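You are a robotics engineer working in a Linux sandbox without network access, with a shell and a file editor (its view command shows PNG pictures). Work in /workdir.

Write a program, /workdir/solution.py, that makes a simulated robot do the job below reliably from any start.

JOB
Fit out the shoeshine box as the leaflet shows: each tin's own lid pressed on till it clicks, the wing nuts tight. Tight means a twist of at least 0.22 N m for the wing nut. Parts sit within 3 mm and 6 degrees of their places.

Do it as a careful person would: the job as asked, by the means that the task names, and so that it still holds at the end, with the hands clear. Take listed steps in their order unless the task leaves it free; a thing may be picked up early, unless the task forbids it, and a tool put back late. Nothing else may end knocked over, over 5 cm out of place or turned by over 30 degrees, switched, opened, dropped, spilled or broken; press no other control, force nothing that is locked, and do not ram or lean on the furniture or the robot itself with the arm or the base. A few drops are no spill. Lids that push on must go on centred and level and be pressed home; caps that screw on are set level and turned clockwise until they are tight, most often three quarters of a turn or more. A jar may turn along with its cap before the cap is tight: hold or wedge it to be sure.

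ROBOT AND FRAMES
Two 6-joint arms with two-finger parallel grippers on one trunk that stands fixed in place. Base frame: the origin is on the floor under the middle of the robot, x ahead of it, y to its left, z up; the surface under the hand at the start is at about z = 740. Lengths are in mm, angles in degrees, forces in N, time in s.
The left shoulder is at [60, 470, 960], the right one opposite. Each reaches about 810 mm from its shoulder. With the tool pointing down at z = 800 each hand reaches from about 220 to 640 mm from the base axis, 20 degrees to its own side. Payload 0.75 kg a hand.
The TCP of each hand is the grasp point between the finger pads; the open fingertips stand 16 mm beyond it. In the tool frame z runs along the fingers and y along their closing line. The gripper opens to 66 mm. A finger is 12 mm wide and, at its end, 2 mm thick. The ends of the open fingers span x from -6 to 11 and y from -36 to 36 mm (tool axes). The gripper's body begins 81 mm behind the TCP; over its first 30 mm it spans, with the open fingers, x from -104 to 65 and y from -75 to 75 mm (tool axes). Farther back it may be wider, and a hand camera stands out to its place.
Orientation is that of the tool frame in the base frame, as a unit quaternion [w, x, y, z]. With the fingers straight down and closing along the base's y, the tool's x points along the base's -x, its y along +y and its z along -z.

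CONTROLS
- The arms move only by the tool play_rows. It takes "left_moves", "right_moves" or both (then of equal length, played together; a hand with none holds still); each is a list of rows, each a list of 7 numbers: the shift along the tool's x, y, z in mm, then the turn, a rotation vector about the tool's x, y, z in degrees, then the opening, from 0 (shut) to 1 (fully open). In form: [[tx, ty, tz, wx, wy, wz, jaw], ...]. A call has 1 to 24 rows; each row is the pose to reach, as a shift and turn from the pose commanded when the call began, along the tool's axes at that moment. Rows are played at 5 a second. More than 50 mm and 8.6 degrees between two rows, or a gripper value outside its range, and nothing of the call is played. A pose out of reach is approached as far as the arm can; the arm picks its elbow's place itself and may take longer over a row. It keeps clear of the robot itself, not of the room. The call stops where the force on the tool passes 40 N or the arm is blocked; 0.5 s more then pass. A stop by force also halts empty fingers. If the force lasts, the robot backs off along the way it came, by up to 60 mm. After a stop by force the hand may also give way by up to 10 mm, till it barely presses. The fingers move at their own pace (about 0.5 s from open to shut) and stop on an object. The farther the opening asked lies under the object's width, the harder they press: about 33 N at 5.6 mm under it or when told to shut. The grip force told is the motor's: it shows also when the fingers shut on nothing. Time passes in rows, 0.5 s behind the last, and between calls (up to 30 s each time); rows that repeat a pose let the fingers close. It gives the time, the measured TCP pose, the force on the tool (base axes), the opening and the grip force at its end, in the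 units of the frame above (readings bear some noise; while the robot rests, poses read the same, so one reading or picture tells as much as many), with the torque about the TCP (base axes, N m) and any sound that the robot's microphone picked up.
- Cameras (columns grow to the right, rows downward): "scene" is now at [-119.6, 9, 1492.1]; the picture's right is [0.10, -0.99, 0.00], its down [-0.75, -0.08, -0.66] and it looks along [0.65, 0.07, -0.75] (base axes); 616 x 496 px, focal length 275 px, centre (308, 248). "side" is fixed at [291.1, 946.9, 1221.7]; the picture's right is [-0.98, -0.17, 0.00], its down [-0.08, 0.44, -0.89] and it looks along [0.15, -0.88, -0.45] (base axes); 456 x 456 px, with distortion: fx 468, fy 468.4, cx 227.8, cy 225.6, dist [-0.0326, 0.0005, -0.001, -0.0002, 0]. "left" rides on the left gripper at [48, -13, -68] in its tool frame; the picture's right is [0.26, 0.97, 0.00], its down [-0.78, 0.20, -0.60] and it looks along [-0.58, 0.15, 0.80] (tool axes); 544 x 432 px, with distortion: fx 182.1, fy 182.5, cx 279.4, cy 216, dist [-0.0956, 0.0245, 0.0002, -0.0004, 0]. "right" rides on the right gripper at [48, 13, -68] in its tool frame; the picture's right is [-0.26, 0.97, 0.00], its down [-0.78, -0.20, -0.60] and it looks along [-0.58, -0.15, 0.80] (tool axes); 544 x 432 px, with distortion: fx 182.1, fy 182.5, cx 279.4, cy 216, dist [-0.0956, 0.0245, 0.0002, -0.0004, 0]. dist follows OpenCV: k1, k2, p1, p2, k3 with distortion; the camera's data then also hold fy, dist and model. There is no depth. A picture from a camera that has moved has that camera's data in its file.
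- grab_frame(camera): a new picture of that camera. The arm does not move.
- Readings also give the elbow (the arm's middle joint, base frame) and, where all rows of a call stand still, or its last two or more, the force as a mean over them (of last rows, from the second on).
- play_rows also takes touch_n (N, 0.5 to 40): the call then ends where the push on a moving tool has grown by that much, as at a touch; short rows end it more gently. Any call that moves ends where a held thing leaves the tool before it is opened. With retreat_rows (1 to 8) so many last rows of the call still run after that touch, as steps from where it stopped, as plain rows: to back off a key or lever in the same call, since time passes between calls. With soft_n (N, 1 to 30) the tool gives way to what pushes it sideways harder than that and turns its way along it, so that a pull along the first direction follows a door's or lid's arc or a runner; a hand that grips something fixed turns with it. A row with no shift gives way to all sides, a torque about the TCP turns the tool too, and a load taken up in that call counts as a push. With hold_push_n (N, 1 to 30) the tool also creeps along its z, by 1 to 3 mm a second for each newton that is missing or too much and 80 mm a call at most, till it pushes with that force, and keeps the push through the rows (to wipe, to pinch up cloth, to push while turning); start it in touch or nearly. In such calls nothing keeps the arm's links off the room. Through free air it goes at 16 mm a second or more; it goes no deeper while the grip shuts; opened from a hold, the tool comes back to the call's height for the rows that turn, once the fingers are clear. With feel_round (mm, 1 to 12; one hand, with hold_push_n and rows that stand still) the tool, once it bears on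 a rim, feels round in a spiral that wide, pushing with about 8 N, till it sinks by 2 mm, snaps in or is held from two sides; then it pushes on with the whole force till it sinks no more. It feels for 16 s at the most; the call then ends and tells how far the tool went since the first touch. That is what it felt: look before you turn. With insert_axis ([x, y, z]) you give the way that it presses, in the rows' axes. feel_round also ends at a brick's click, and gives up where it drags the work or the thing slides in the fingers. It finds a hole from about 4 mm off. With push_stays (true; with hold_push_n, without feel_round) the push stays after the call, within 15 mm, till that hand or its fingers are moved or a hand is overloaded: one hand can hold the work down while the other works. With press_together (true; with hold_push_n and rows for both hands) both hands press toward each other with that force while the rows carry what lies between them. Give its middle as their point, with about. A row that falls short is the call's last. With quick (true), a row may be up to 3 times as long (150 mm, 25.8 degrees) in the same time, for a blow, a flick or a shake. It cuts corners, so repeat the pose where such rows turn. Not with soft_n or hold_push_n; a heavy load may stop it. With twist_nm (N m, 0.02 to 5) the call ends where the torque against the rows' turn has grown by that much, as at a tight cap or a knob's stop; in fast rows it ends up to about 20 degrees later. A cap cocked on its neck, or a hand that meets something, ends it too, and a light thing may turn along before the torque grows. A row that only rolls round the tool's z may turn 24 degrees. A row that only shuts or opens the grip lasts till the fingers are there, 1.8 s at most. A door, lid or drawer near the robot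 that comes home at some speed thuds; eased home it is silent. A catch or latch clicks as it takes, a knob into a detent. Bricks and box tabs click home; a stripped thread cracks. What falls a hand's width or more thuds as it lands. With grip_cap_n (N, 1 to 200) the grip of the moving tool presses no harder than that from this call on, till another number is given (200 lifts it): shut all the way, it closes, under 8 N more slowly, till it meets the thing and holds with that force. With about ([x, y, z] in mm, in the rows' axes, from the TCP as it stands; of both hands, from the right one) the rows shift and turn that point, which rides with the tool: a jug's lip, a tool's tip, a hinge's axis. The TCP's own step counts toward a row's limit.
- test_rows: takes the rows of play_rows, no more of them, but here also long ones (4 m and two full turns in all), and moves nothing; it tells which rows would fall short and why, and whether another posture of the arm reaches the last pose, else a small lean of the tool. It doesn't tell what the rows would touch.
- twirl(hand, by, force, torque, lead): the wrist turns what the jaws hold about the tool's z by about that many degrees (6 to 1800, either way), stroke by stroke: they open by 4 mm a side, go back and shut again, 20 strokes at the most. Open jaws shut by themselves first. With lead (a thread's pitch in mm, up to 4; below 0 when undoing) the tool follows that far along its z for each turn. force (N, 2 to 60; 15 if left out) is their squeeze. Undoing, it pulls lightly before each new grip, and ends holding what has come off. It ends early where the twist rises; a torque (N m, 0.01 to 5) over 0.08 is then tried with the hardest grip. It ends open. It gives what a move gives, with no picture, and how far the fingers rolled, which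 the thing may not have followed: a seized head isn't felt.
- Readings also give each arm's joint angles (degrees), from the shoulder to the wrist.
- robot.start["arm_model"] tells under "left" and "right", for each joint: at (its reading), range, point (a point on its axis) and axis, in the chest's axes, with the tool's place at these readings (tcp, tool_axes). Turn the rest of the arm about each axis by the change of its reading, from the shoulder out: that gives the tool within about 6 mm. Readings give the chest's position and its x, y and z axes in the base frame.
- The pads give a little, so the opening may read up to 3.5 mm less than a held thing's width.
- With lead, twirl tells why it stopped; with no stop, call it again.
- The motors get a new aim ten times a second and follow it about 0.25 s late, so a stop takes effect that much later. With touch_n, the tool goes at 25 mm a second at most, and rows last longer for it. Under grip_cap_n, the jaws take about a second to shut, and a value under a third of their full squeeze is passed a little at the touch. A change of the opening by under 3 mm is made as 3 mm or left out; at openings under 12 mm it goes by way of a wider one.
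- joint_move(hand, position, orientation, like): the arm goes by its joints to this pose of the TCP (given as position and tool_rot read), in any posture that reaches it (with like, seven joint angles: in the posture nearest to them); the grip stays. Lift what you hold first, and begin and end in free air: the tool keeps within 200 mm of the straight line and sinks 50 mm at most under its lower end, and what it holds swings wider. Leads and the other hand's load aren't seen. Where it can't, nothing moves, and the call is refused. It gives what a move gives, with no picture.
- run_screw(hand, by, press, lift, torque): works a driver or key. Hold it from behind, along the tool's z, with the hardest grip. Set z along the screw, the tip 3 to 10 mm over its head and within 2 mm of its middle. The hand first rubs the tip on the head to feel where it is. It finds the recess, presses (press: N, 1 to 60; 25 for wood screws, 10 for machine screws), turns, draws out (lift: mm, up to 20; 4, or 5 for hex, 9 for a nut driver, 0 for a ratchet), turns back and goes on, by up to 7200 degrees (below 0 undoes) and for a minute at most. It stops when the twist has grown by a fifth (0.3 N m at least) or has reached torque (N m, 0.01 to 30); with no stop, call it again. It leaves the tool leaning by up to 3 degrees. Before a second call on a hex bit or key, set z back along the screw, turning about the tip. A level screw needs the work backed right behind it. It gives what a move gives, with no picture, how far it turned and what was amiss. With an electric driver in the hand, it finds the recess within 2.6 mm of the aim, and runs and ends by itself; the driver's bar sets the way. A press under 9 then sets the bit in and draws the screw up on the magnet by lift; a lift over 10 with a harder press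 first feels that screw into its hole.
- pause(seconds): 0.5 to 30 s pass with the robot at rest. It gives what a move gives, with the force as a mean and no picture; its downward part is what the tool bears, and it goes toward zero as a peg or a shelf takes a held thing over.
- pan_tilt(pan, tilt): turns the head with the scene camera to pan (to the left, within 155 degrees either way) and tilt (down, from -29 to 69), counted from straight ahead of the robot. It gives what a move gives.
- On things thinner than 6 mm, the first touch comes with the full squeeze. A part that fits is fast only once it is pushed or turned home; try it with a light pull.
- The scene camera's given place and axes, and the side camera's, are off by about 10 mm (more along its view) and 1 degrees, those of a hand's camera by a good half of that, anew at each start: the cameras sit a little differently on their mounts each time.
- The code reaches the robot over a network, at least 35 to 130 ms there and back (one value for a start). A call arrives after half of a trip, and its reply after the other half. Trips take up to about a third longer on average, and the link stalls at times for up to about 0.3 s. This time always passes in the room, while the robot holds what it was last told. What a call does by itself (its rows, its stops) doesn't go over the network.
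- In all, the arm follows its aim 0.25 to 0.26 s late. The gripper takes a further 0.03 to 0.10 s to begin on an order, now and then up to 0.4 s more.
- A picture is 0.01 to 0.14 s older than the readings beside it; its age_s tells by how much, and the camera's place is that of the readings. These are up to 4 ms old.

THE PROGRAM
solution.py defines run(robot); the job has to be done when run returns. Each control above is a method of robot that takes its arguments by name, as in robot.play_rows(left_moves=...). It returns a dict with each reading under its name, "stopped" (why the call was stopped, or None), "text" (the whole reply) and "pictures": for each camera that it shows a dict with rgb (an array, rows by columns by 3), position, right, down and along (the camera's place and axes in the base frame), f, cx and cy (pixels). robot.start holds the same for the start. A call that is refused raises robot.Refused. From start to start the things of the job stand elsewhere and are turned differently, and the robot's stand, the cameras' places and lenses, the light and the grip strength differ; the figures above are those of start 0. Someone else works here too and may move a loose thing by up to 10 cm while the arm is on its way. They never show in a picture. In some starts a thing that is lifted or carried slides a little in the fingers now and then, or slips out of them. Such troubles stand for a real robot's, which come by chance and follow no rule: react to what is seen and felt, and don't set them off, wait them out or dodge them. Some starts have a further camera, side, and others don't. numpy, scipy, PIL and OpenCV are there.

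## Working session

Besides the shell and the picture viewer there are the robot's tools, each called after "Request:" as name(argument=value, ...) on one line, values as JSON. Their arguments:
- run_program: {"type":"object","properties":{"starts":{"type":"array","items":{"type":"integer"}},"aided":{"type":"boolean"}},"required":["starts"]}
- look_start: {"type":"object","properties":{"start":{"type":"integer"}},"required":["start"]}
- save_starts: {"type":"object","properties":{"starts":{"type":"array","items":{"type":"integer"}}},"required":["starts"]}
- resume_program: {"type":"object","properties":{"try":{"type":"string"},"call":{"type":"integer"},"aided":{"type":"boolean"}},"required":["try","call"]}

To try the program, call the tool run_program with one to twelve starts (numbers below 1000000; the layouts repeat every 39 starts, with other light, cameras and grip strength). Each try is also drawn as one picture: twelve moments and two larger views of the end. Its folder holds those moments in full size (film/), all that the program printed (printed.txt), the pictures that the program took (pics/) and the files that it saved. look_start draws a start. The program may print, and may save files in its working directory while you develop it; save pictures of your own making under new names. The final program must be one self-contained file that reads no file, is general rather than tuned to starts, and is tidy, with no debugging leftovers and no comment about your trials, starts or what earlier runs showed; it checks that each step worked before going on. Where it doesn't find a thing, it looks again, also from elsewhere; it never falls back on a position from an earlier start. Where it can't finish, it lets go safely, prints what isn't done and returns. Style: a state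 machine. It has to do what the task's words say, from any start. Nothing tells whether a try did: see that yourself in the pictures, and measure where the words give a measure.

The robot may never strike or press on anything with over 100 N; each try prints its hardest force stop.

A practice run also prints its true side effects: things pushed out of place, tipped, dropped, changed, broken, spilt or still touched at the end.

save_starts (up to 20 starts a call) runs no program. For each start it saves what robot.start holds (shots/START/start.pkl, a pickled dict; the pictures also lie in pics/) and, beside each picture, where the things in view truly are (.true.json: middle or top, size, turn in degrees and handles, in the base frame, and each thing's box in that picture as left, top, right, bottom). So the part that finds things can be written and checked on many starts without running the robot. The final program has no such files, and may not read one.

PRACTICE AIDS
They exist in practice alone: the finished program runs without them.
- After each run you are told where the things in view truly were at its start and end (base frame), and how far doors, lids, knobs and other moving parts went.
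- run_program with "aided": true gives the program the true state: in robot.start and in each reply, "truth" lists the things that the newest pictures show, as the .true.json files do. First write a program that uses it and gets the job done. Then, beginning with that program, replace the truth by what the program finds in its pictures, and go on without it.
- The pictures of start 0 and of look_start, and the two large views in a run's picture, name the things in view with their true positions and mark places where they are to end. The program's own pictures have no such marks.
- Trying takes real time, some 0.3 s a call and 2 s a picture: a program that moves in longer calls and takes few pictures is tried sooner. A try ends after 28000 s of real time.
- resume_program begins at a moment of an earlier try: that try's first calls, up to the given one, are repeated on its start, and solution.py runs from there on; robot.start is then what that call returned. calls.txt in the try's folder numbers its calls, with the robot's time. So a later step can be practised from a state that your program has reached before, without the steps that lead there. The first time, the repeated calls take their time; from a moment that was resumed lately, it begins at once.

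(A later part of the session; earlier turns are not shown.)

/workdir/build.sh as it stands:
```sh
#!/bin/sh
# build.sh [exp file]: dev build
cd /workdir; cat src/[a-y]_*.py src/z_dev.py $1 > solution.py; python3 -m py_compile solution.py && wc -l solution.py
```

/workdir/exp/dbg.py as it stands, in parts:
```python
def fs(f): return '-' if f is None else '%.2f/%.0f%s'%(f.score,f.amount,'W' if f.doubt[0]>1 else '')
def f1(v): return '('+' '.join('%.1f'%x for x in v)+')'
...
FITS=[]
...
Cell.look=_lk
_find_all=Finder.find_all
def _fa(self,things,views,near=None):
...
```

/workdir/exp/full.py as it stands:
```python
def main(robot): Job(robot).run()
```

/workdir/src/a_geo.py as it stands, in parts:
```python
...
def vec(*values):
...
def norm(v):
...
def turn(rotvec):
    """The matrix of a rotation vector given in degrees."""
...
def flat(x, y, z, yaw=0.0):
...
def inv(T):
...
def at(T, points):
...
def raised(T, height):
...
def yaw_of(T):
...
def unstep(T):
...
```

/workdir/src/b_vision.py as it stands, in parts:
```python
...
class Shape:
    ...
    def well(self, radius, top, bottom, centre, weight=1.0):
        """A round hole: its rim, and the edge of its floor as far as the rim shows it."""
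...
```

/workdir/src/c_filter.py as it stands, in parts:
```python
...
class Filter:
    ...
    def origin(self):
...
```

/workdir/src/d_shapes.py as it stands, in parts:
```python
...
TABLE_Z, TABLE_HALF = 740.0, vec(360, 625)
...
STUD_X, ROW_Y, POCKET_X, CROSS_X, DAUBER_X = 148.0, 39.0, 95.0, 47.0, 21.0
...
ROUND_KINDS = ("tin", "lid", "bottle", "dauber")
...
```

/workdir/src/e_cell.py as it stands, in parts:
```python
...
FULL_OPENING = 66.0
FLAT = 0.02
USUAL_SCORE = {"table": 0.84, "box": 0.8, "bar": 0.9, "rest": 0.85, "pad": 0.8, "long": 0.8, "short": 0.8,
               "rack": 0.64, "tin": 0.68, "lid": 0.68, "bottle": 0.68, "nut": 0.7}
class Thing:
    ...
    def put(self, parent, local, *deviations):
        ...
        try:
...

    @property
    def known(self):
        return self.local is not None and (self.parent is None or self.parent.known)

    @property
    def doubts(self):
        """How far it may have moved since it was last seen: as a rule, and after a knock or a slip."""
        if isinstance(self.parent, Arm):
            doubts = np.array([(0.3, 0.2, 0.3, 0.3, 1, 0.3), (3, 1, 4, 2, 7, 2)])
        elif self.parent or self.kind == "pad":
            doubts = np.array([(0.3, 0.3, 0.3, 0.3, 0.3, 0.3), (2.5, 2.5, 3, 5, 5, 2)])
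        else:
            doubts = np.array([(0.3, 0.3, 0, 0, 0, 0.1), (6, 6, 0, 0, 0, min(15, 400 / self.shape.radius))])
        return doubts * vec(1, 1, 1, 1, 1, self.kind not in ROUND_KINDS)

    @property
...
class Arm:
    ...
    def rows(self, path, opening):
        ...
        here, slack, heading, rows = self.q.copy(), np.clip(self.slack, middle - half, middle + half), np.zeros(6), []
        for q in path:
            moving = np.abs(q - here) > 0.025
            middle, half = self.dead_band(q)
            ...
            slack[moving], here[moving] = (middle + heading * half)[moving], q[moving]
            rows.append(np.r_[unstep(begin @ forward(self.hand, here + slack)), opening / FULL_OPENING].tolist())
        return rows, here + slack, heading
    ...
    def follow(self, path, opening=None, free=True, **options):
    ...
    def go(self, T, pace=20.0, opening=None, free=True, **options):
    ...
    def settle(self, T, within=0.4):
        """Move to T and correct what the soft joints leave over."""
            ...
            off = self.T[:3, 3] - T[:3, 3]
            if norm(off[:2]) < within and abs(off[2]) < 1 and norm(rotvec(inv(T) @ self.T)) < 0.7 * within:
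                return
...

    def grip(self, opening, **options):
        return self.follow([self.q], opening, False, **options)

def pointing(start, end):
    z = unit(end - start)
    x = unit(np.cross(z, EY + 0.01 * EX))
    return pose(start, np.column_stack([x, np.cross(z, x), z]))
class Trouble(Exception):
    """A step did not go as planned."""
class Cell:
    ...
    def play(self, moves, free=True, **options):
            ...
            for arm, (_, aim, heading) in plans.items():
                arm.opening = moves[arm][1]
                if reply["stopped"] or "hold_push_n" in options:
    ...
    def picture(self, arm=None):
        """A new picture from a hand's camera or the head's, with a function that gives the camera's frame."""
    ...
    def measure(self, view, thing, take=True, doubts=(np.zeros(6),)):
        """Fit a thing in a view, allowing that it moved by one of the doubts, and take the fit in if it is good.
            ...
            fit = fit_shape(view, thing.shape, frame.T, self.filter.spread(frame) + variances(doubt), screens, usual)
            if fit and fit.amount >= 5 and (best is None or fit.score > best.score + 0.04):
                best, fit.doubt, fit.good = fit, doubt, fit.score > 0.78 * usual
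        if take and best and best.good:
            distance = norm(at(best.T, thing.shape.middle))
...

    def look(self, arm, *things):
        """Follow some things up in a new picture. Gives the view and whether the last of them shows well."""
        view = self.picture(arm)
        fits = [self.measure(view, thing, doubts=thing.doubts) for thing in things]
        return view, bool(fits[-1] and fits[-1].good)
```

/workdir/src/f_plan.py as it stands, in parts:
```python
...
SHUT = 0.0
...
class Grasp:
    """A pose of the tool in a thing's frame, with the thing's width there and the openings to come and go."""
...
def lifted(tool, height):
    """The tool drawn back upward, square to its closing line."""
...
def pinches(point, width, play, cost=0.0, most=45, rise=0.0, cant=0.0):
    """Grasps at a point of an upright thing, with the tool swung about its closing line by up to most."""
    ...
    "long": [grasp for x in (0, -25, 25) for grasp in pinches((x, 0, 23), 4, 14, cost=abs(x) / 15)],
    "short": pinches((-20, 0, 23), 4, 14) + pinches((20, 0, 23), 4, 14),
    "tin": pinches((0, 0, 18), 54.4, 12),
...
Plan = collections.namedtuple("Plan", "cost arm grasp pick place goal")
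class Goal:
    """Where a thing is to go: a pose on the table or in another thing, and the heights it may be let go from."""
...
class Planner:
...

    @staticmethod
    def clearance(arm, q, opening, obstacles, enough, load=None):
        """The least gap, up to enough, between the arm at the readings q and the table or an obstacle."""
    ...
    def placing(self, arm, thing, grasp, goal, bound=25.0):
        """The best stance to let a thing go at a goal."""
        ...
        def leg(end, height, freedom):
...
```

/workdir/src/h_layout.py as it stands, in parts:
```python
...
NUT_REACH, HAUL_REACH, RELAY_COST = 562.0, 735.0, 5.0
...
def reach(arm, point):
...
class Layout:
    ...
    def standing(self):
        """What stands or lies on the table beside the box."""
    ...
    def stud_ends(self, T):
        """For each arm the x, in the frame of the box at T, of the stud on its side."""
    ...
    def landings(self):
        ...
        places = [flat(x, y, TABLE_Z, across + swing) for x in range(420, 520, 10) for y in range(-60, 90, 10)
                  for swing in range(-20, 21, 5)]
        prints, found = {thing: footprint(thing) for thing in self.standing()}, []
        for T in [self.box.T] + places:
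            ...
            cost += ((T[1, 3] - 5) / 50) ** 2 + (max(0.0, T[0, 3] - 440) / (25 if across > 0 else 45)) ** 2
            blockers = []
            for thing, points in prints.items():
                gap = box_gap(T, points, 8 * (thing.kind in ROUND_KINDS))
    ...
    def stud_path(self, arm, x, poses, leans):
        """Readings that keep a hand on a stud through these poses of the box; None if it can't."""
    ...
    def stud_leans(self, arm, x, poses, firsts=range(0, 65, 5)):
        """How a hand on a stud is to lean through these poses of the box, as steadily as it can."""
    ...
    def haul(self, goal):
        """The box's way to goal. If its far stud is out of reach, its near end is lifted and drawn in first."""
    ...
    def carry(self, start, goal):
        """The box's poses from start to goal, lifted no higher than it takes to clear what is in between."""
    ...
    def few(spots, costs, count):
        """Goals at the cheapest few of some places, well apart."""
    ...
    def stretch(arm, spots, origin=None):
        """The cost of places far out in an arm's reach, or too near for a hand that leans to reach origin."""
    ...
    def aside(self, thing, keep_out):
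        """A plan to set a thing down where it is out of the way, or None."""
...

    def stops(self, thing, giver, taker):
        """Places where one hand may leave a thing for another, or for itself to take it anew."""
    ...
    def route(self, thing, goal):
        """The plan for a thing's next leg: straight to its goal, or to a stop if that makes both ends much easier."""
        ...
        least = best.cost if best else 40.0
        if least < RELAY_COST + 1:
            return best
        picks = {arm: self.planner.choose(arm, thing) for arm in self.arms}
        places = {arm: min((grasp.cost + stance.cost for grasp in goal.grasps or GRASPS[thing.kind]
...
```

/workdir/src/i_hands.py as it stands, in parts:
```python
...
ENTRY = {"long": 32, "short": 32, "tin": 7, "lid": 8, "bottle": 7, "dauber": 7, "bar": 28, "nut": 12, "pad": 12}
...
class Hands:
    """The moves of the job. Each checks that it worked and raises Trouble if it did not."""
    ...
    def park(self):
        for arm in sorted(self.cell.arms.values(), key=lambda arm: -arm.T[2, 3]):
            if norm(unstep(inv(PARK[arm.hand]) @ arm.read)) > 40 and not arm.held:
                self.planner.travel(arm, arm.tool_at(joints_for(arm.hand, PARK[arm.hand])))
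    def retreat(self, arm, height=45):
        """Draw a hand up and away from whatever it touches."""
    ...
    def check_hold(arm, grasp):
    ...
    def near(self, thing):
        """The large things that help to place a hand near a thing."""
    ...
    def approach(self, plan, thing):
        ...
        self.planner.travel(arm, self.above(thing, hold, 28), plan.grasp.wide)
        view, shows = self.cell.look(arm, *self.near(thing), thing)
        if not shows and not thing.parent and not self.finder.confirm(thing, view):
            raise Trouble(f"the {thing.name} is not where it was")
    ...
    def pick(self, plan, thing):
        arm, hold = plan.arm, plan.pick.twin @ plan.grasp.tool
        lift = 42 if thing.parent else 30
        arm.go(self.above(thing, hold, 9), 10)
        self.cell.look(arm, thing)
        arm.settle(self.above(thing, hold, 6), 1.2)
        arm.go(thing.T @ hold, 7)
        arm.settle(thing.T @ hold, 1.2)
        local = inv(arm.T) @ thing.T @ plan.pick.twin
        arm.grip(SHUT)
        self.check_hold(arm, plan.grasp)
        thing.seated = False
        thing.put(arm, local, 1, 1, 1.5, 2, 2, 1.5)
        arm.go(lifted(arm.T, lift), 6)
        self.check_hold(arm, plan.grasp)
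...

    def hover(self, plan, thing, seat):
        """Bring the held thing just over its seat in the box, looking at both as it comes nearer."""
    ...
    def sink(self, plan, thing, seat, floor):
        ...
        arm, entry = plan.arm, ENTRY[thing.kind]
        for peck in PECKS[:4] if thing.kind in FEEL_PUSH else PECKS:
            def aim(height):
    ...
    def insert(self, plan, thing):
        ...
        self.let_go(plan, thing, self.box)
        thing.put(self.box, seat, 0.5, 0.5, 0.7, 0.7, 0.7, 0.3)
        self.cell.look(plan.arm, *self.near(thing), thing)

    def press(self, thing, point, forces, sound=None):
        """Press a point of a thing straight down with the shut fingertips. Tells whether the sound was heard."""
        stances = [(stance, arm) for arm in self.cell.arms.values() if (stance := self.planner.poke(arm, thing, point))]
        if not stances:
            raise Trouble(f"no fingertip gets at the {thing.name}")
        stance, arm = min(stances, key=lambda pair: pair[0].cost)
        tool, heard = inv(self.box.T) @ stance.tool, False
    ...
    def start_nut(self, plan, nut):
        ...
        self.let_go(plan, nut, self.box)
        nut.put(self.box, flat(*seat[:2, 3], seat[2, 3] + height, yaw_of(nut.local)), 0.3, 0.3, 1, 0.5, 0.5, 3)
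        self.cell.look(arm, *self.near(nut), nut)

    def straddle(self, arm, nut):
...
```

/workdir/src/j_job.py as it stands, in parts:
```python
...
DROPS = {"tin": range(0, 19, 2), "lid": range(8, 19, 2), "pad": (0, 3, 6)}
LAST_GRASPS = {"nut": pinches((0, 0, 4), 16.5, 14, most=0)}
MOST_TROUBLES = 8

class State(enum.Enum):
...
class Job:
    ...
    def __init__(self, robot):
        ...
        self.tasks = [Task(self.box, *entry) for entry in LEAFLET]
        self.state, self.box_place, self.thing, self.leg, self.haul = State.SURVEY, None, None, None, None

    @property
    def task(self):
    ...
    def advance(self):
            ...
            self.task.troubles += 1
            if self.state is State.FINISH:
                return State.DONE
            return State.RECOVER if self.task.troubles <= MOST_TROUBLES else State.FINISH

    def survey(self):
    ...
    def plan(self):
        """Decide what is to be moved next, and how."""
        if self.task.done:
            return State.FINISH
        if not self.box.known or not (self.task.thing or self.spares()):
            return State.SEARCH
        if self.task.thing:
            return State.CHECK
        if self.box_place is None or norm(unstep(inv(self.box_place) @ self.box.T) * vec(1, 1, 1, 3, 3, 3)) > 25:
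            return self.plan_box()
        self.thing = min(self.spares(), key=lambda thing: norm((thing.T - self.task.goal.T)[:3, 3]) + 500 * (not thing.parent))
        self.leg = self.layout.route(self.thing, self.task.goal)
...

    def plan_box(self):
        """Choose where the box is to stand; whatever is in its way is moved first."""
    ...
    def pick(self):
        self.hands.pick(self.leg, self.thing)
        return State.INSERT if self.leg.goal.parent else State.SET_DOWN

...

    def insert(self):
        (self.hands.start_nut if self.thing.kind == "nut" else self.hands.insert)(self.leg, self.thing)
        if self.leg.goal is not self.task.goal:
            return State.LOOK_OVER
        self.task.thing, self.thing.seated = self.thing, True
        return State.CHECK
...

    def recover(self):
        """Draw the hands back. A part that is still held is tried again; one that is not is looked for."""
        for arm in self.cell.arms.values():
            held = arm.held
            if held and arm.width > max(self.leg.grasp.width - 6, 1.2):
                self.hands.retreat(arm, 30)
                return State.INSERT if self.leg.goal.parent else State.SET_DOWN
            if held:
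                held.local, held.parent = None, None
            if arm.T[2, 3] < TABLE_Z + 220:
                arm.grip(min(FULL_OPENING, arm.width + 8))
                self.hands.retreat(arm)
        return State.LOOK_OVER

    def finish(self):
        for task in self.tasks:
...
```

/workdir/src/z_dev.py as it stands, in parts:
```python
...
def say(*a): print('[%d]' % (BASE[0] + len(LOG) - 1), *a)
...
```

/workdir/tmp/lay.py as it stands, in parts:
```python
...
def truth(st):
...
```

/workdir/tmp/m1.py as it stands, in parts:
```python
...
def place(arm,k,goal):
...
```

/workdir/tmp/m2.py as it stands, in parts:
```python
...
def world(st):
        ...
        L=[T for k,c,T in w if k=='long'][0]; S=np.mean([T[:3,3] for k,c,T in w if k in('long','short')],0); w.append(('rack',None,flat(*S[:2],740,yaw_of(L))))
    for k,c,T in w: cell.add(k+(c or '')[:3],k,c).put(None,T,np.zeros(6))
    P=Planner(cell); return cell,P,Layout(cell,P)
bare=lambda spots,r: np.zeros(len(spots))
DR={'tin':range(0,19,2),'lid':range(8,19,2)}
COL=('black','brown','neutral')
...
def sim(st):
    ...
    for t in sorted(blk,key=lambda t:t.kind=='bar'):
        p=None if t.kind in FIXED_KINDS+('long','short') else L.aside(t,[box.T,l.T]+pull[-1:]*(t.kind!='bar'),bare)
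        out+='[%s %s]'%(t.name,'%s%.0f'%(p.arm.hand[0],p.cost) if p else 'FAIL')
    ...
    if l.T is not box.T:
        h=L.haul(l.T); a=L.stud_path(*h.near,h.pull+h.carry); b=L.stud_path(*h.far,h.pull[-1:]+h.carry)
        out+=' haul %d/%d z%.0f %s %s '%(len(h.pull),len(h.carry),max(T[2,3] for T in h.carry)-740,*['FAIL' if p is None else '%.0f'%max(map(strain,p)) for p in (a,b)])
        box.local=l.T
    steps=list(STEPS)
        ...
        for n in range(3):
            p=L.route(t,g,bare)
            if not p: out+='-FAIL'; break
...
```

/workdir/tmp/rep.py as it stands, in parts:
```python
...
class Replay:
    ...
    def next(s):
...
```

```bash
cd /workdir && cat > tmp/ed.py <<'E'
def sub(path, a, b):
    path='/workdir/src/'+path if '/' not in path else '/workdir/'+path
    s=open(path).read(); assert s.count(a)>=1, (path,a[:80]); open(path,'w').write(s.replace(a,b,1))
def cut(path, a, b, new):
    """replace from the start of a up to (not including) b"""
    path='/workdir/src/'+path if '/' not in path else '/workdir/'+path
    s=open(path).read(); i=s.index(a); j=s.index(b,i+1) if b else len(s); open(path,'w').write(s[:i]+new+s[j:])
E
cat > tmp/x.py <<'E'
from ed import *
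p='e_cell.py'
sub(p,'"long": 0.8, "short": 0.8,','"long": 0.82, "short": 0.82,')
cut(p,'    @property\n    def doubts','    @property\n    def T(self)','''    @property
    def doubts(self):
        """How far it may have moved since it was last seen: as a rule, and after a knock or a slip."""
        if isinstance(self.parent, Arm):
            doubts = [(0.5, 0.2, 0.5, 0.3, 1.5, 0.3), (3, 0.5, 4, 1, 7, 1)]
        elif self.parent:
            doubts = [(0.2, 0.2, 0.2, 0.1, 0.1, 0.1)]
        elif self.kind == "pad":
            doubts = [(0.3, 0.3, 0.5, 1, 0.5, 0.3), (5, 5, 3, 8, 3, 4)]
        else:
            yaw = min(15, 400 / self.shape.radius)
            doubts = [(0.3, 0.3, 0, 0, 0, 0.1), (6, 6, 0, 0, 0, yaw)] + [(22, 22, 0, 0, 0, 6)] * (self.kind == "box")
        return np.array(doubts) * vec(1, 1, 1, 1, 1, self.kind not in ROUND_KINDS)

''')
sub(p,'''            if fit and fit.amount >= 5 and (best is None or fit.score > best.score + 0.04):
                best, fit.doubt, fit.good = fit, doubt, fit.score > 0.78 * usual
''','''            if fit and fit.amount >= 5 and (best is None or fit.score > best.score + 0.07):
                best, fit.doubt, fit.good = fit, doubt, fit.score > 0.78 * usual
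            if best and best.score > 0.95 * usual:
                break
''')
cut(p,'    def look(self','','''    def look(self, arm, *things):
        """Follow some things up in a new picture. Gives the view and those of the things that show well."""
        view = self.picture(arm)
        return view, [t for t in things if (fit := self.measure(view, t, doubts=t.doubts)) and fit.good]
''')
sub(p,'abs(off[2]) < 1 and','abs(off[2]) < 1 + within and')
sub(p,'''        for q in path:
            moving''','''        for q, jaw in zip(path, np.broadcast_to(opening, len(path))):
            moving''')
sub(p,'opening / FULL_OPENING].tolist())','jaw / FULL_OPENING].tolist())')
sub(p,'arm.opening = moves[arm][1]','arm.opening = float(np.ravel(moves[arm][1])[-1])')
cut(p,'    def grip(self','\n\ndef pointing','''    def grip(self, *openings):
        """Stand still, without pushing, while the fingers go to these openings in turn."""
        return self.follow([self.q] * len(openings), openings, False)
''')
sub('f_plan.py','''    "short": pinches((-20, 0, 23), 4, 14) + pinches((20, 0, 23), 4, 14),''','''    "short": [grasp for x in (-20, 20) for grasp in pinches((x, 0, 23), 4, 14)],''')
p='h_layout.py'
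sub(p,'''        prints, found =''','''        shorts = [t for t in self.standing() if t.kind == "short"]
        prints, found =''')
sub(p,'''            blockers = []
''','''            if len(shorts) == 2:
                arm = min(self.arms, key=lambda arm: reach(arm, shorts[0].T[:3, 3]))
                wrist = at(T, (-CROSS_X * np.sign(self.stud_ends(T)[arm]), 150 * np.sign(T[1, 0]), 0))
                cost += min(14.0, (max(0.0, reach(arm, wrist) - 545) / 16) ** 2)
            blockers = []
''')
sub(p,'for swing in range(-20, 21, 5)]','for swing in range(-20, 26, 5)]')
sub(p,'''        if least < RELAY_COST + 1:
            return best
''','''        if least < RELAY_COST + (10 if thing.kind == "short" else 1):
            return best
''')
cut(p,'    def stops(','    def stops(','') if False else None
sub(p,'''    def stops(self''','''    def put_away(self, arm, thing, grasp, origin):
        """A plan to get rid of the held thing: back where it came from, or onto a free spot. None if there is none."""
        goals = [origin]
        if thing.kind not in ("long", "short"):
            spots, costs = self.spots(thing, [self.box.T] * self.box.known)
            costs += np.linalg.norm(spots[:, :2] - origin.T[:2, 3], axis=1) / 120
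            goals = self.few(spots, costs + self.stretch(arm, spots), 12) + goals
        held = Grasp(inv(thing.local), grasp.width, 0)
        return next((Plan(place.cost, arm, grasp, None, place, goal) for goal in goals
                     if (place := self.planner.placing(arm, thing, held, goal))), None)

    def stops(self''')

p='i_hands.py'
sub(p,' and not arm.held:',':')
sub(p,'''        view, shows = self.cell.look(arm, *self.near(thing), thing)
        if not shows and''','''        view, shown = self.cell.look(arm, *self.near(thing), thing)
        if thing not in shown and''')
sub(p,'''        lift = 42 if thing.parent else 30
''','')
sub(p,'''        arm.settle(self.above(thing, hold, 6), 1.2)
''','''        arm.settle(self.above(thing, hold, 8), 2.0)
''')
sub(p,'arm.settle(thing.T @ hold, 1.2)','arm.settle(thing.T @ hold, 1.5)')
sub(p,'''        arm.grip(SHUT)
        self.check_hold(arm, plan.grasp)
        thing.seated = False
''','''        arm.grip(*[plan.grasp.width] * (plan.grasp.width > 12), SHUT)
        self.check_hold(arm, plan.grasp)
        lift, thing.seated = ENTRY[thing.kind] + 15 if thing.parent else 30, False
''')
sub(p,'arm.go(lifted(arm.T, lift), 6)','arm.go(raised(arm.T, lift), 5)')
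sub(p,'''    @staticmethod
    def above(''','''    def watch(self, arm, thing):
        """Look at a thing at the box; the box has to show where it is expected."""
        if self.box not in self.cell.look(arm, self.box, *[self.bar] * (self.bar.seated and thing is not self.bar), thing)[1]:
            raise Trouble("the box is not where it was")

    @staticmethod
    def above(''')
s=open('/workdir/src/i_hands.py').read(); i=s.index('    def hover(')
s=s[:i]+s[i:].replace('self.cell.look(arm, *self.near(thing), thing)','self.watch(arm, thing)').replace('self.cell.look(plan.arm, *self.near(thing), thing)','self.watch(plan.arm, thing)').replace('self.cell.look(arm, *self.near(nut), nut)','self.watch(arm, nut)')
open('/workdir/src/i_hands.py','w').write(s)
sub(p,'PECKS[:4] if','PECKS[:3] if')
sub(p,'''        thing.put(self.box, seat, 0.5, 0.5, 0.7, 0.7, 0.7, 0.3)
        self.watch(plan.arm, thing)
''','''        thing.put(self.box, seat, 0.5, 0.5, 0.7, 0.7, 0.7, 0.3)

    def verify(self, arm, thing):
        """Measure how a thing has come to lie in the box. Tells whether it shows there at all."""
        view, shown = self.cell.look(arm, self.box)
        doubts = np.array([np.zeros(6), (2.5, 2.5, 3, 5, 5, 2 * (thing.kind not in ROUND_KINDS))])
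        fit = self.cell.measure(view, thing, doubts=doubts)
        return bool(shown and fit and fit.good)
''')
sub(p,'''        nut.put(self.box, flat(*seat[:2, 3], seat[2, 3] + height, yaw_of(nut.local)), 0.3, 0.3, 1, 0.5, 0.5, 3)
        self.watch(arm, nut)
''','''        nut.put(self.box, flat(*seat[:2, 3], seat[2, 3] + height, yaw_of(nut.local)), 0.3, 0.3, 1, 0.5, 0.5, 3)
''')

p='j_job.py'
sub(p,'''        self.state, self.box_place, self.thing, self.leg, self.haul = State.SURVEY, None, None, None, None
''','''        self.state, self.box_place, self.haul = State.SURVEY, None, None
        self.thing, self.leg, self.origin, self.tries = None, None, None, 0
''')
sub(p,'''        if self.task.done:
            return State.FINISH
''','''        if self.leg and self.leg.arm.held:
            return self.plan_held()
        if self.task.done or self.task.troubles > MOST_TROUBLES:
            return State.FINISH
''')
sub(p,'''        if self.task.thing:
            return State.CHECK
        if self.box_place is None or norm(unstep(inv(self.box_place) @ self.box.T) * vec(1, 1, 1, 3, 3, 3)) > 25:
            return self.plan_box()
''','''        if not self.box_is_set:
            return self.plan_box()
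        if self.task.thing:
            return State.CHECK
''')
sub(p,'''    def plan_box(self):''','''    @property
    def box_is_set(self):
        return (self.box.known and self.box_place is not None
                and norm(unstep(inv(self.box_place) @ self.box.T) * vec(1, 1, 1, 3, 3, 3)) < 25)

    def plan_held(self):
        """A part that is still in a hand gets a second try; after that it is put down and taken anew."""
        if self.tries < 2 and self.box_is_set and self.leg.goal.parent:
            return State.INSERT
        self.leg = self.layout.put_away(self.leg.arm, self.thing, self.leg.grasp, self.origin) or self.leg
        return State.INSERT if self.leg.goal.parent else State.SET_DOWN

    def plan_box(self):''')
sub(p,'''        self.hands.pick(self.leg, self.thing)
''','''        self.origin, self.tries = Goal(self.thing.parent, self.thing.local), 0
        self.hands.pick(self.leg, self.thing)
''')
sub(p,'''    def insert(self):
''','''    def insert(self):
        self.tries += 1
''')
sub(p,'''        if self.leg.goal is not self.task.goal:
            return State.LOOK_OVER
''','''        if not self.hands.verify(self.leg.arm, self.thing):
            print("not verified")
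        if self.leg.goal is not self.task.goal:
            return State.LOOK_OVER
''')
cut(p,'    def recover(self)','    def finish','''    def recover(self):
        """Draw the hands back. A part that has left the fingers has to be looked for."""
        for arm in self.cell.arms.values():
            held = arm.held
            if held and arm.width < max(self.leg.grasp.width - 6, 1.2):
                held.local, held.parent = None, None
            if arm.T[2, 3] < TABLE_Z + 220:
                if not arm.held:
                    arm.grip(min(FULL_OPENING, arm.width + 8))
                self.hands.retreat(arm)
        return State.LOOK_OVER

''')
sub(p,'''            if self.state is State.FINISH:
                return State.DONE
            return State.RECOVER if self.task.troubles <= MOST_TROUBLES else State.FINISH
''','''            if self.state is State.FINISH:
                return State.DONE
            return State.RECOVER if self.task.troubles <= MOST_TROUBLES + 3 else State.FINISH
''')
sub(p,'MOST_TROUBLES = 8','MOST_TROUBLES = 4')
sub('exp/dbg.py',"_find_all=Finder","""_ver=Hands.verify
def _vf(self,arm,th):
    del FITS[:]; b=th.local; r=_ver(self,arm,th); say('  verify',th.kind,fs(FITS[-1][1]),'d',f1(unstep(inv(b)@th.local))); return r
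Hands.verify=_vf
_find_all=Finder""")
sub('tmp/m2.py',"L.aside(t,[box.T,l.T]+pull[-1:]*(t.kind!='bar'),bare)","L.aside(t,[box.T,l.T]+pull[-1:]*(t.kind!='bar'))")
sub('tmp/m2.py',"L.route(t,g,bare)","L.route(t,g)")
cut('tmp/m2.py',"        h=L.haul(l.T)","        box.local=l.T","""        h=L.haul(l.T); c=L.carry(h.pull[-1],l.T); out+=' haul %d/%d z%.0f '%(len(h.pull),len(c),max(T[2,3] for T in c)-740)
        for (a,x),ps in ((h.near,h.pull+c),(h.far,h.pull[-1:]+c)):
            try: le=L.stud_leans(a,x,ps); out+='%.0f(%d>%d) '%(max(map(strain,L.stud_path(a,x,ps,le))),le[0],le[-1])
            except Trouble: out+='FAIL '
""")
sub('tmp/m2.py',"DR={'tin':range(0,19,2),'lid':range(8,19,2)}","DR=DROPS")
sub('tmp/m2.py',"    for k,c,T in w: cell.add","""    rest=[T for k,c,T in w if k=='rest']; pz=[t for t in truth(st) if 'pad' in t['name']][0]
    if pz['tilt']==0: w=[(k,c,flat(*T[:2,3],pz['foot_top_z'][0],yaw_of(T)) if k=='pad' else T) for k,c,T in w]
    for k,c,T in w: cell.add""")
E
./py tmp/x.py && (./py tmp/m2.py "range(0,39,2)" > tmp/o1 & ./py tmp/m2.py "range(1,39,2)" > tmp/o2; wait; cat tmp/o1 tmp/o2 | sort -n)
```

```text
0 (450,-20,-85) c5 [lidbla l0] haul 1/12 z10 0(15>15) 0(5>5) loR1 shR2 shR0 tiL6 tiL4 tiL0R6 liL1 liL16d16 liL0R1 boL0 daR1 daR1 boL6 baR1 nu-FAIL nuR2 paR2  38s
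1 (420,30,-80) c11 [tinneu l0][bar l2][620. 480.]130 haul 19/43 z32 0(5>5) 5(50>35) loR2 shR4 shR0 tiL8d10 tiL0 tiL8d10 liL1 liL0 liL3 boL0 daR2 daR1 boL3 baL0 nu-FAIL nuR2 paR3  13s
2 (420,40,-80) c16 [tinneu l0][bar l0][455. 570.]0 haul 12/43 z13 1(30>25) 5(55>40) loR2 shR4 shR0 tiL6 tiL0 tiL8d10 liL1 liL0 liL2 boL1 daR3 daR1 boL2 baL0 nuR9L3 nuR1 paR4  13s
3 (440,70,-90) c21  haul 1/10 z10 0(5>5) 0(0>0) loR5 shR2L0 shR3 tiL6 tiL0 tiL6 liL1 liL0 liL1 boL0 daR4 daR3 boL3 baL0 nuR0L1 nuR1 paR6  12s
4 (420,40,-80) c16 [nut r0][tinneu l0][bar l4][665. 420.]-120 haul 13/39 z32 2(40>30) 5(55>40) loR2 shR5 shR0 tiL6 tiL0 tiL8d10 liL1 li-FAIL liL2 boL1 daR3 daR5 boL2 baL2 nuR6L3 nuR1 paR3  20s
5 (460,80,-95) c29 [dauber l0][lidneu l0] haul 1/19 z10 0(15>15) 1(35>35) loR5 shR5L0 shR4 tiL6 tiL0 tiL7 liL1 liL0 liL1 boL0 daR6 daL1 boL2 baL0 nuR0L1 nuR4 paR0L2  14s
6 (440,-10,95) c4  haul 1/9 z10 0(5>5) 0(0>0) loR1 shR2 shR0 tiL0R10d14 tiL8d10 tiL11d14 liL0R6d16 liL4 liL7d16 boL3 daR0 daR1 boR3 baR1 nuR1 nuR0L1 paR1  44s
7 (420,50,-80) c24 [bottleblu l0][lidbro l0][bar l1][605. 570.]150 haul 5/34 z32 0(15>15) 5(55>40) loR4 shR6 shR0 tiL6 tiL1 tiL7d10 liL1 liL0 liL1 boL0 daR3 daR2 boL2 baL0 nuR0L1 nuR1 paR3  13s
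8 (440,50,-80) c17  haul 1/20 z10 0(0>0) 2(45>35) loR4 shR7 shR1 tiL6 tiL0 tiL8d10 liL1 liL0 liL2 boL0 daR3 daR2 boL3 baL0 nuR5L1 nuR2 paR6  14s
9 (420,50,100) c17 [bar r1][ 365. -480.]-10 haul 1/16 z10 0(10>10) 0(15>15) loR11 shR8 shR0 tiL12d14 tiL2 tiL6 liL9d18 liL0 liL2 boL1 daR5 daR1 boL0 baR4 nuR1 nuR0L1 paR4  14s
10 (420,60,-80) c23 [bar r2][ 695. -450.]-140 haul 21/43 z32 0(25>20) 5(55>40) lo-FAIL shR9 shR1 tiL10d12 tiL0 tiL7 liL1 liL0 liL1 boL0 daR5 daR2 boL2 baR3 nuR5L3 nuR1 paR5  15s
11 (470,80,-100) c28 [nut r0][tinneu l0] haul 1/23 z55 0(15>15) 0(10>10) loR6 shR8L0 shR9 tiL6 tiL0 tiL7 liL1 liL0 liL1 boL0 daR6 daR3 boL2 baL0 nuL1 nuR3 paR6  14s
12 (420,10,-85) c11 [bar l0][455. 540.]-10 haul 1/24 z10 0(5>5) 5(45>35) loR1 shR4 shR0 tiL6 tiL0 tiL9d10 liL1 liL0 liL5d10 boL4 daR4 daR1 boL3 baL1 nuR5L3 nuR1 paR2  14s
13 (420,20,-80) c11 [nut r0][bar l0][440. 540.]20 haul 1/19 z10 0(15>15) 0(20>20) loR1 shR4 shR0 tiL6 tiL1 tiL9d10 liL1 liL0 liL5d10 boL7 daR2 daR1 boL3 baL1 nuR6L3 nuR1R1 paR2  15s
14 (420,10,-85) c13 [tinneu l0][bar FAIL] haul 14/39 z32 0(25>25) 7(55>40) loR1 shR4 shR0 tiL6 tiL0 tiL9d10 liL1 liL0 liL5d10 boL1 daR6 daR1 boL3 ba-FAIL nuR7L3 nuR1 paR1  16s
15 (420,40,-80) c22 [nut r0][nut l0][tinneu r0][lidbro l0][bar l0][545. 570.]-20 haul 1/23 z10 0(35>30) 0(20>20) loR4 shR6 shR0 tiL6 tiL0 tiR6 liL1 liL0 liL2 boL0 daR3 daR3 boL2 baL0 nuL1 nuR1 paR3  14s
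16 (440,70,-95) c21 [nut r0] haul 1/11 z10 0(0>0) 0(10>10) loR3 shR2L0 shR3 tiL6 tiL0 tiL6 liL1 liL0 liL1 boL0 daR4 daR2 boL2 baL0 nuR0L1 nuR1 paR9L1  17s
17 (460,70,-90) c28 [nut r0][tinneu l0][lidbla l0] haul 1/18 z10 0(15>15) 0(35>30) loR5 shR3L0 shR4 tiL6 tiL0 tiL6 liL1 liL0 liL1 boL1 daR5 daR3 boL2 baL0 nuR0L1 nuR4 paR6  12s
18 (420,10,-85) c11 [tinneu l0][bottleblu l0][bar l1][440. 540.]20 haul 6/37 z32 1(30>30) 7(55>40) loR1 shR3 shR0 tiL6 tiL0 tiL9d10 liL1 liL0 liL6d10 boL0 daR2 daR2 boL3 baL1 nuL3 nuR1  14s
19 (430,50,-85) c21 [bottlered l0][dauber l0] haul 1/18 z10 0(15>15) 0(25>25) loR12 shR10 shR1 tiL6 tiL0 tiL7 liL2 liL0 liL1 boL0 daL0 daR2 boL2 baL0 nuR3L4 nuR1 paR3  14s
20 (420,50,-75) c17 [bar l1][605. 570.]150 haul 1/39 z10 0(35>30) 6(45>35) loR3 shR4 shR0 tiL6 tiL0 tiL8d10 liL1 liL0 liL2 boL0 daR8 daR3 boL2 baL0 nuL1 nuR2 paR4  12s
21 (420,60,-75) c24 [nut r0][dauber l0][bar l0][620. 570.]-10 haul 1/21 z10 0(15>15) 0(30>30) loR14 shR5 shR1 tiL6 tiL0 tiL7d10 liL1 liL0 liL1 boL3 daL0 daR2 boL2 baL0 nuR0L5 nuR3R3 paR6  13s
22 (450,60,-95) c22 [nut r0][tinneu l0] haul 1/12 z10 0(5>5) 0(15>15) loR3 shR2L0 shR2 tiL6 tiL0 tiL7 liL2 liL0 liL1 boL3 daR4 daR2 boL2 baL0 nuR0L1 nuR5 paR8  12s
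23 (420,60,105) c20 [nut r0][bar r0][ 395. -525.]0 haul 1/20 z10 0(25>25) 0(20>20) loR3 shR4 shR0 tiL11d14 tiL0 tiL6 liL7d16 liL0 liL2 boL1 daR1 daR2 boL0 baR10 nuR3 nuR0L1 paR6  13s
24 (420,10,95) c9 [bar l0][635. 510.]-30 haul 1/19 z10 0(10>10) 0(30>25) loR1 shR4 shR0 tiL15d18 tiL4 tiL8 liL12d18 liL1 liL7d14 boL2 daR2 daR0 boL0 baL1 nu-FAIL nuR5L3 paR2  22s
25 (420,10,95) c12 [lidbro l0][bar r0][ 440. -540.]-20 haul 1/18 z10 0(10>10) 0(25>25) loR1 shR4 shR0 tiL15d18 tiL4 tiL8 liL11d18 liL1 liL6d16 boL2 daR2 daR0 boL1 baR1 nuR1 nuR5L3 paR2  23s
26 (420,30,-80) c14 [lidbla l0][lidbro l0][bar l3][455. 555.]0 haul 1/15 z10 0(10>10) 0(5>5) loR2 shR4 shR0 tiL6 tiL6 tiL11d10 liL1 liL0 liL3 boL0 daR2 daR1 boL3 baL1 nu-FAIL nuR1 paR3  17s
27 (470,0,-85) c8 [tinneu l0] haul 1/12 z10 0(15>15) 0(5>5) loR3 shR4 shR0 tiL6 tiL3 tiL0R6 liL1 liL1 liL0R1 boL0 daR4 daR1 boL6 baL2 nuR0L1 nuR1 paR4  30s
28 (440,50,-90) c22  haul 1/18 z10 0(5>5) 0(25>25) loR6 shR1L1 shR1 tiL6 tiL0 tiL7 liL1 liL0 liL1 boL0 daR3 daR2 boL2 baL0 nuR0L1 nuR1R1 paR4  12s
29 (447,59,-88) c19 loR4 shR1L1 shR1 tiL6 tiL0 tiL7 liL1 liL2 liL1 boL1 daL4 daR2 boL2 baL0 nuR0L1 nuR7 paR4  12s
30 (440,-30,-85) c10 [bar FAIL] haul 1/17 z32 0(10>10) 0(0>0) loR0 shR2 shR0 tiL6 tiL4 tiL0R6 liL1 liL1 liL0R1 boL0 daR1 daR0 boL6 ba-FAIL nuR0L1 nuR1 paR2  33s
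31 (420,60,-75) c19 [bar l0][365. 540.]40 haul 1/18 z10 0(15>15) 0(20>20) loR4 shR5 shR0 tiL6 tiL0 tiL7d10 liL1 liL0 liL1 boL0 daR4 daR2 boL2 baL1 nuR0L1 nuR3 paR8  12s
32 (420,20,-80) c12 [nut r0][bottlered l0][bar r0][ 440. -540.]-20 haul 1/18 z10 0(20>20) 0(15>15) loR2 shR2 shR0 tiL6 tiL0 tiL9d10 liL1 liL0 liL5d10 boL0 daR7 daR9 boL3 baR2 nuR5L3 nuR1 paR14R2  22s
33 (420,30,-80) c13 [nut r0][lidbro l0][bar l0][530. 450.]90 haul 1/22 z10 0(35>30) 0(20>20) loR2 shR3 shR0 tiL6 tiL0 tiL8d10 liL4 liL0 liL3 boL0 daR2 daR1 boL3 baL0 nuR5L3 nuR2 pa-FAIL  15s
34 (440,20,-85) c8  haul 1/19 z10 0(0>0) 0(25>25) loR3 shR6 shR0 tiL6 tiL0 tiL9d10 liL2 liL0 liL5d10 boL0 daR2 daR1 boL3 baL1 nuR0L1 nu-FAIL  12s
35 (420,40,-80) c15 [bar r3][260. 105.]-80 haul 1/16 z10 0(5>5) 0(20>20) loR4 shR6 shR0 tiL6 tiL0 tiL8d10 liL2 liL0 liL2 boL0 daR3 daR1 boL2 baL4 nuR0L1 nuR1 paR3  12s
36 (430,0,-90) c8  haul 1/10 z10 0(0>0) 0(5>5) loR3 shR3 shR0 tiL6 tiL0 tiL9d12 liL1 liL0 liL6d10 boL0 daR2 daR1 boL4 baR1 nuR0L1 nuR3R1 paR2  13s
37 (420,60,-75) c28 [bottlered l0][lidneu l0][bar FAIL] haul 8/44 z32 0(20>20) 5(50>35) loR4 shR4 shR0 tiL6 tiL0 tiL7d10 liL2 liL0 liL1 boL0 daR6 daR2 boL2 ba-FAIL nuR0L1 nuR3 paR5  13s
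38 (450,30,-80) c11 [tinbla l0][bottleblu l0] haul 12/45 z55 0(20>20) 5(60>40) loR6 shR4 shR0 tiL6 tiL0 tiL11d10 liL1 liL0 liL5d10 boL0 daR3 daR2 boL4 baL1 nu-FAIL nuR3 paR6  15s
```

```bash
cd /workdir && ./build.sh "exp/dbg.py exp/full.py"
```

```text
2612 solution.py
```

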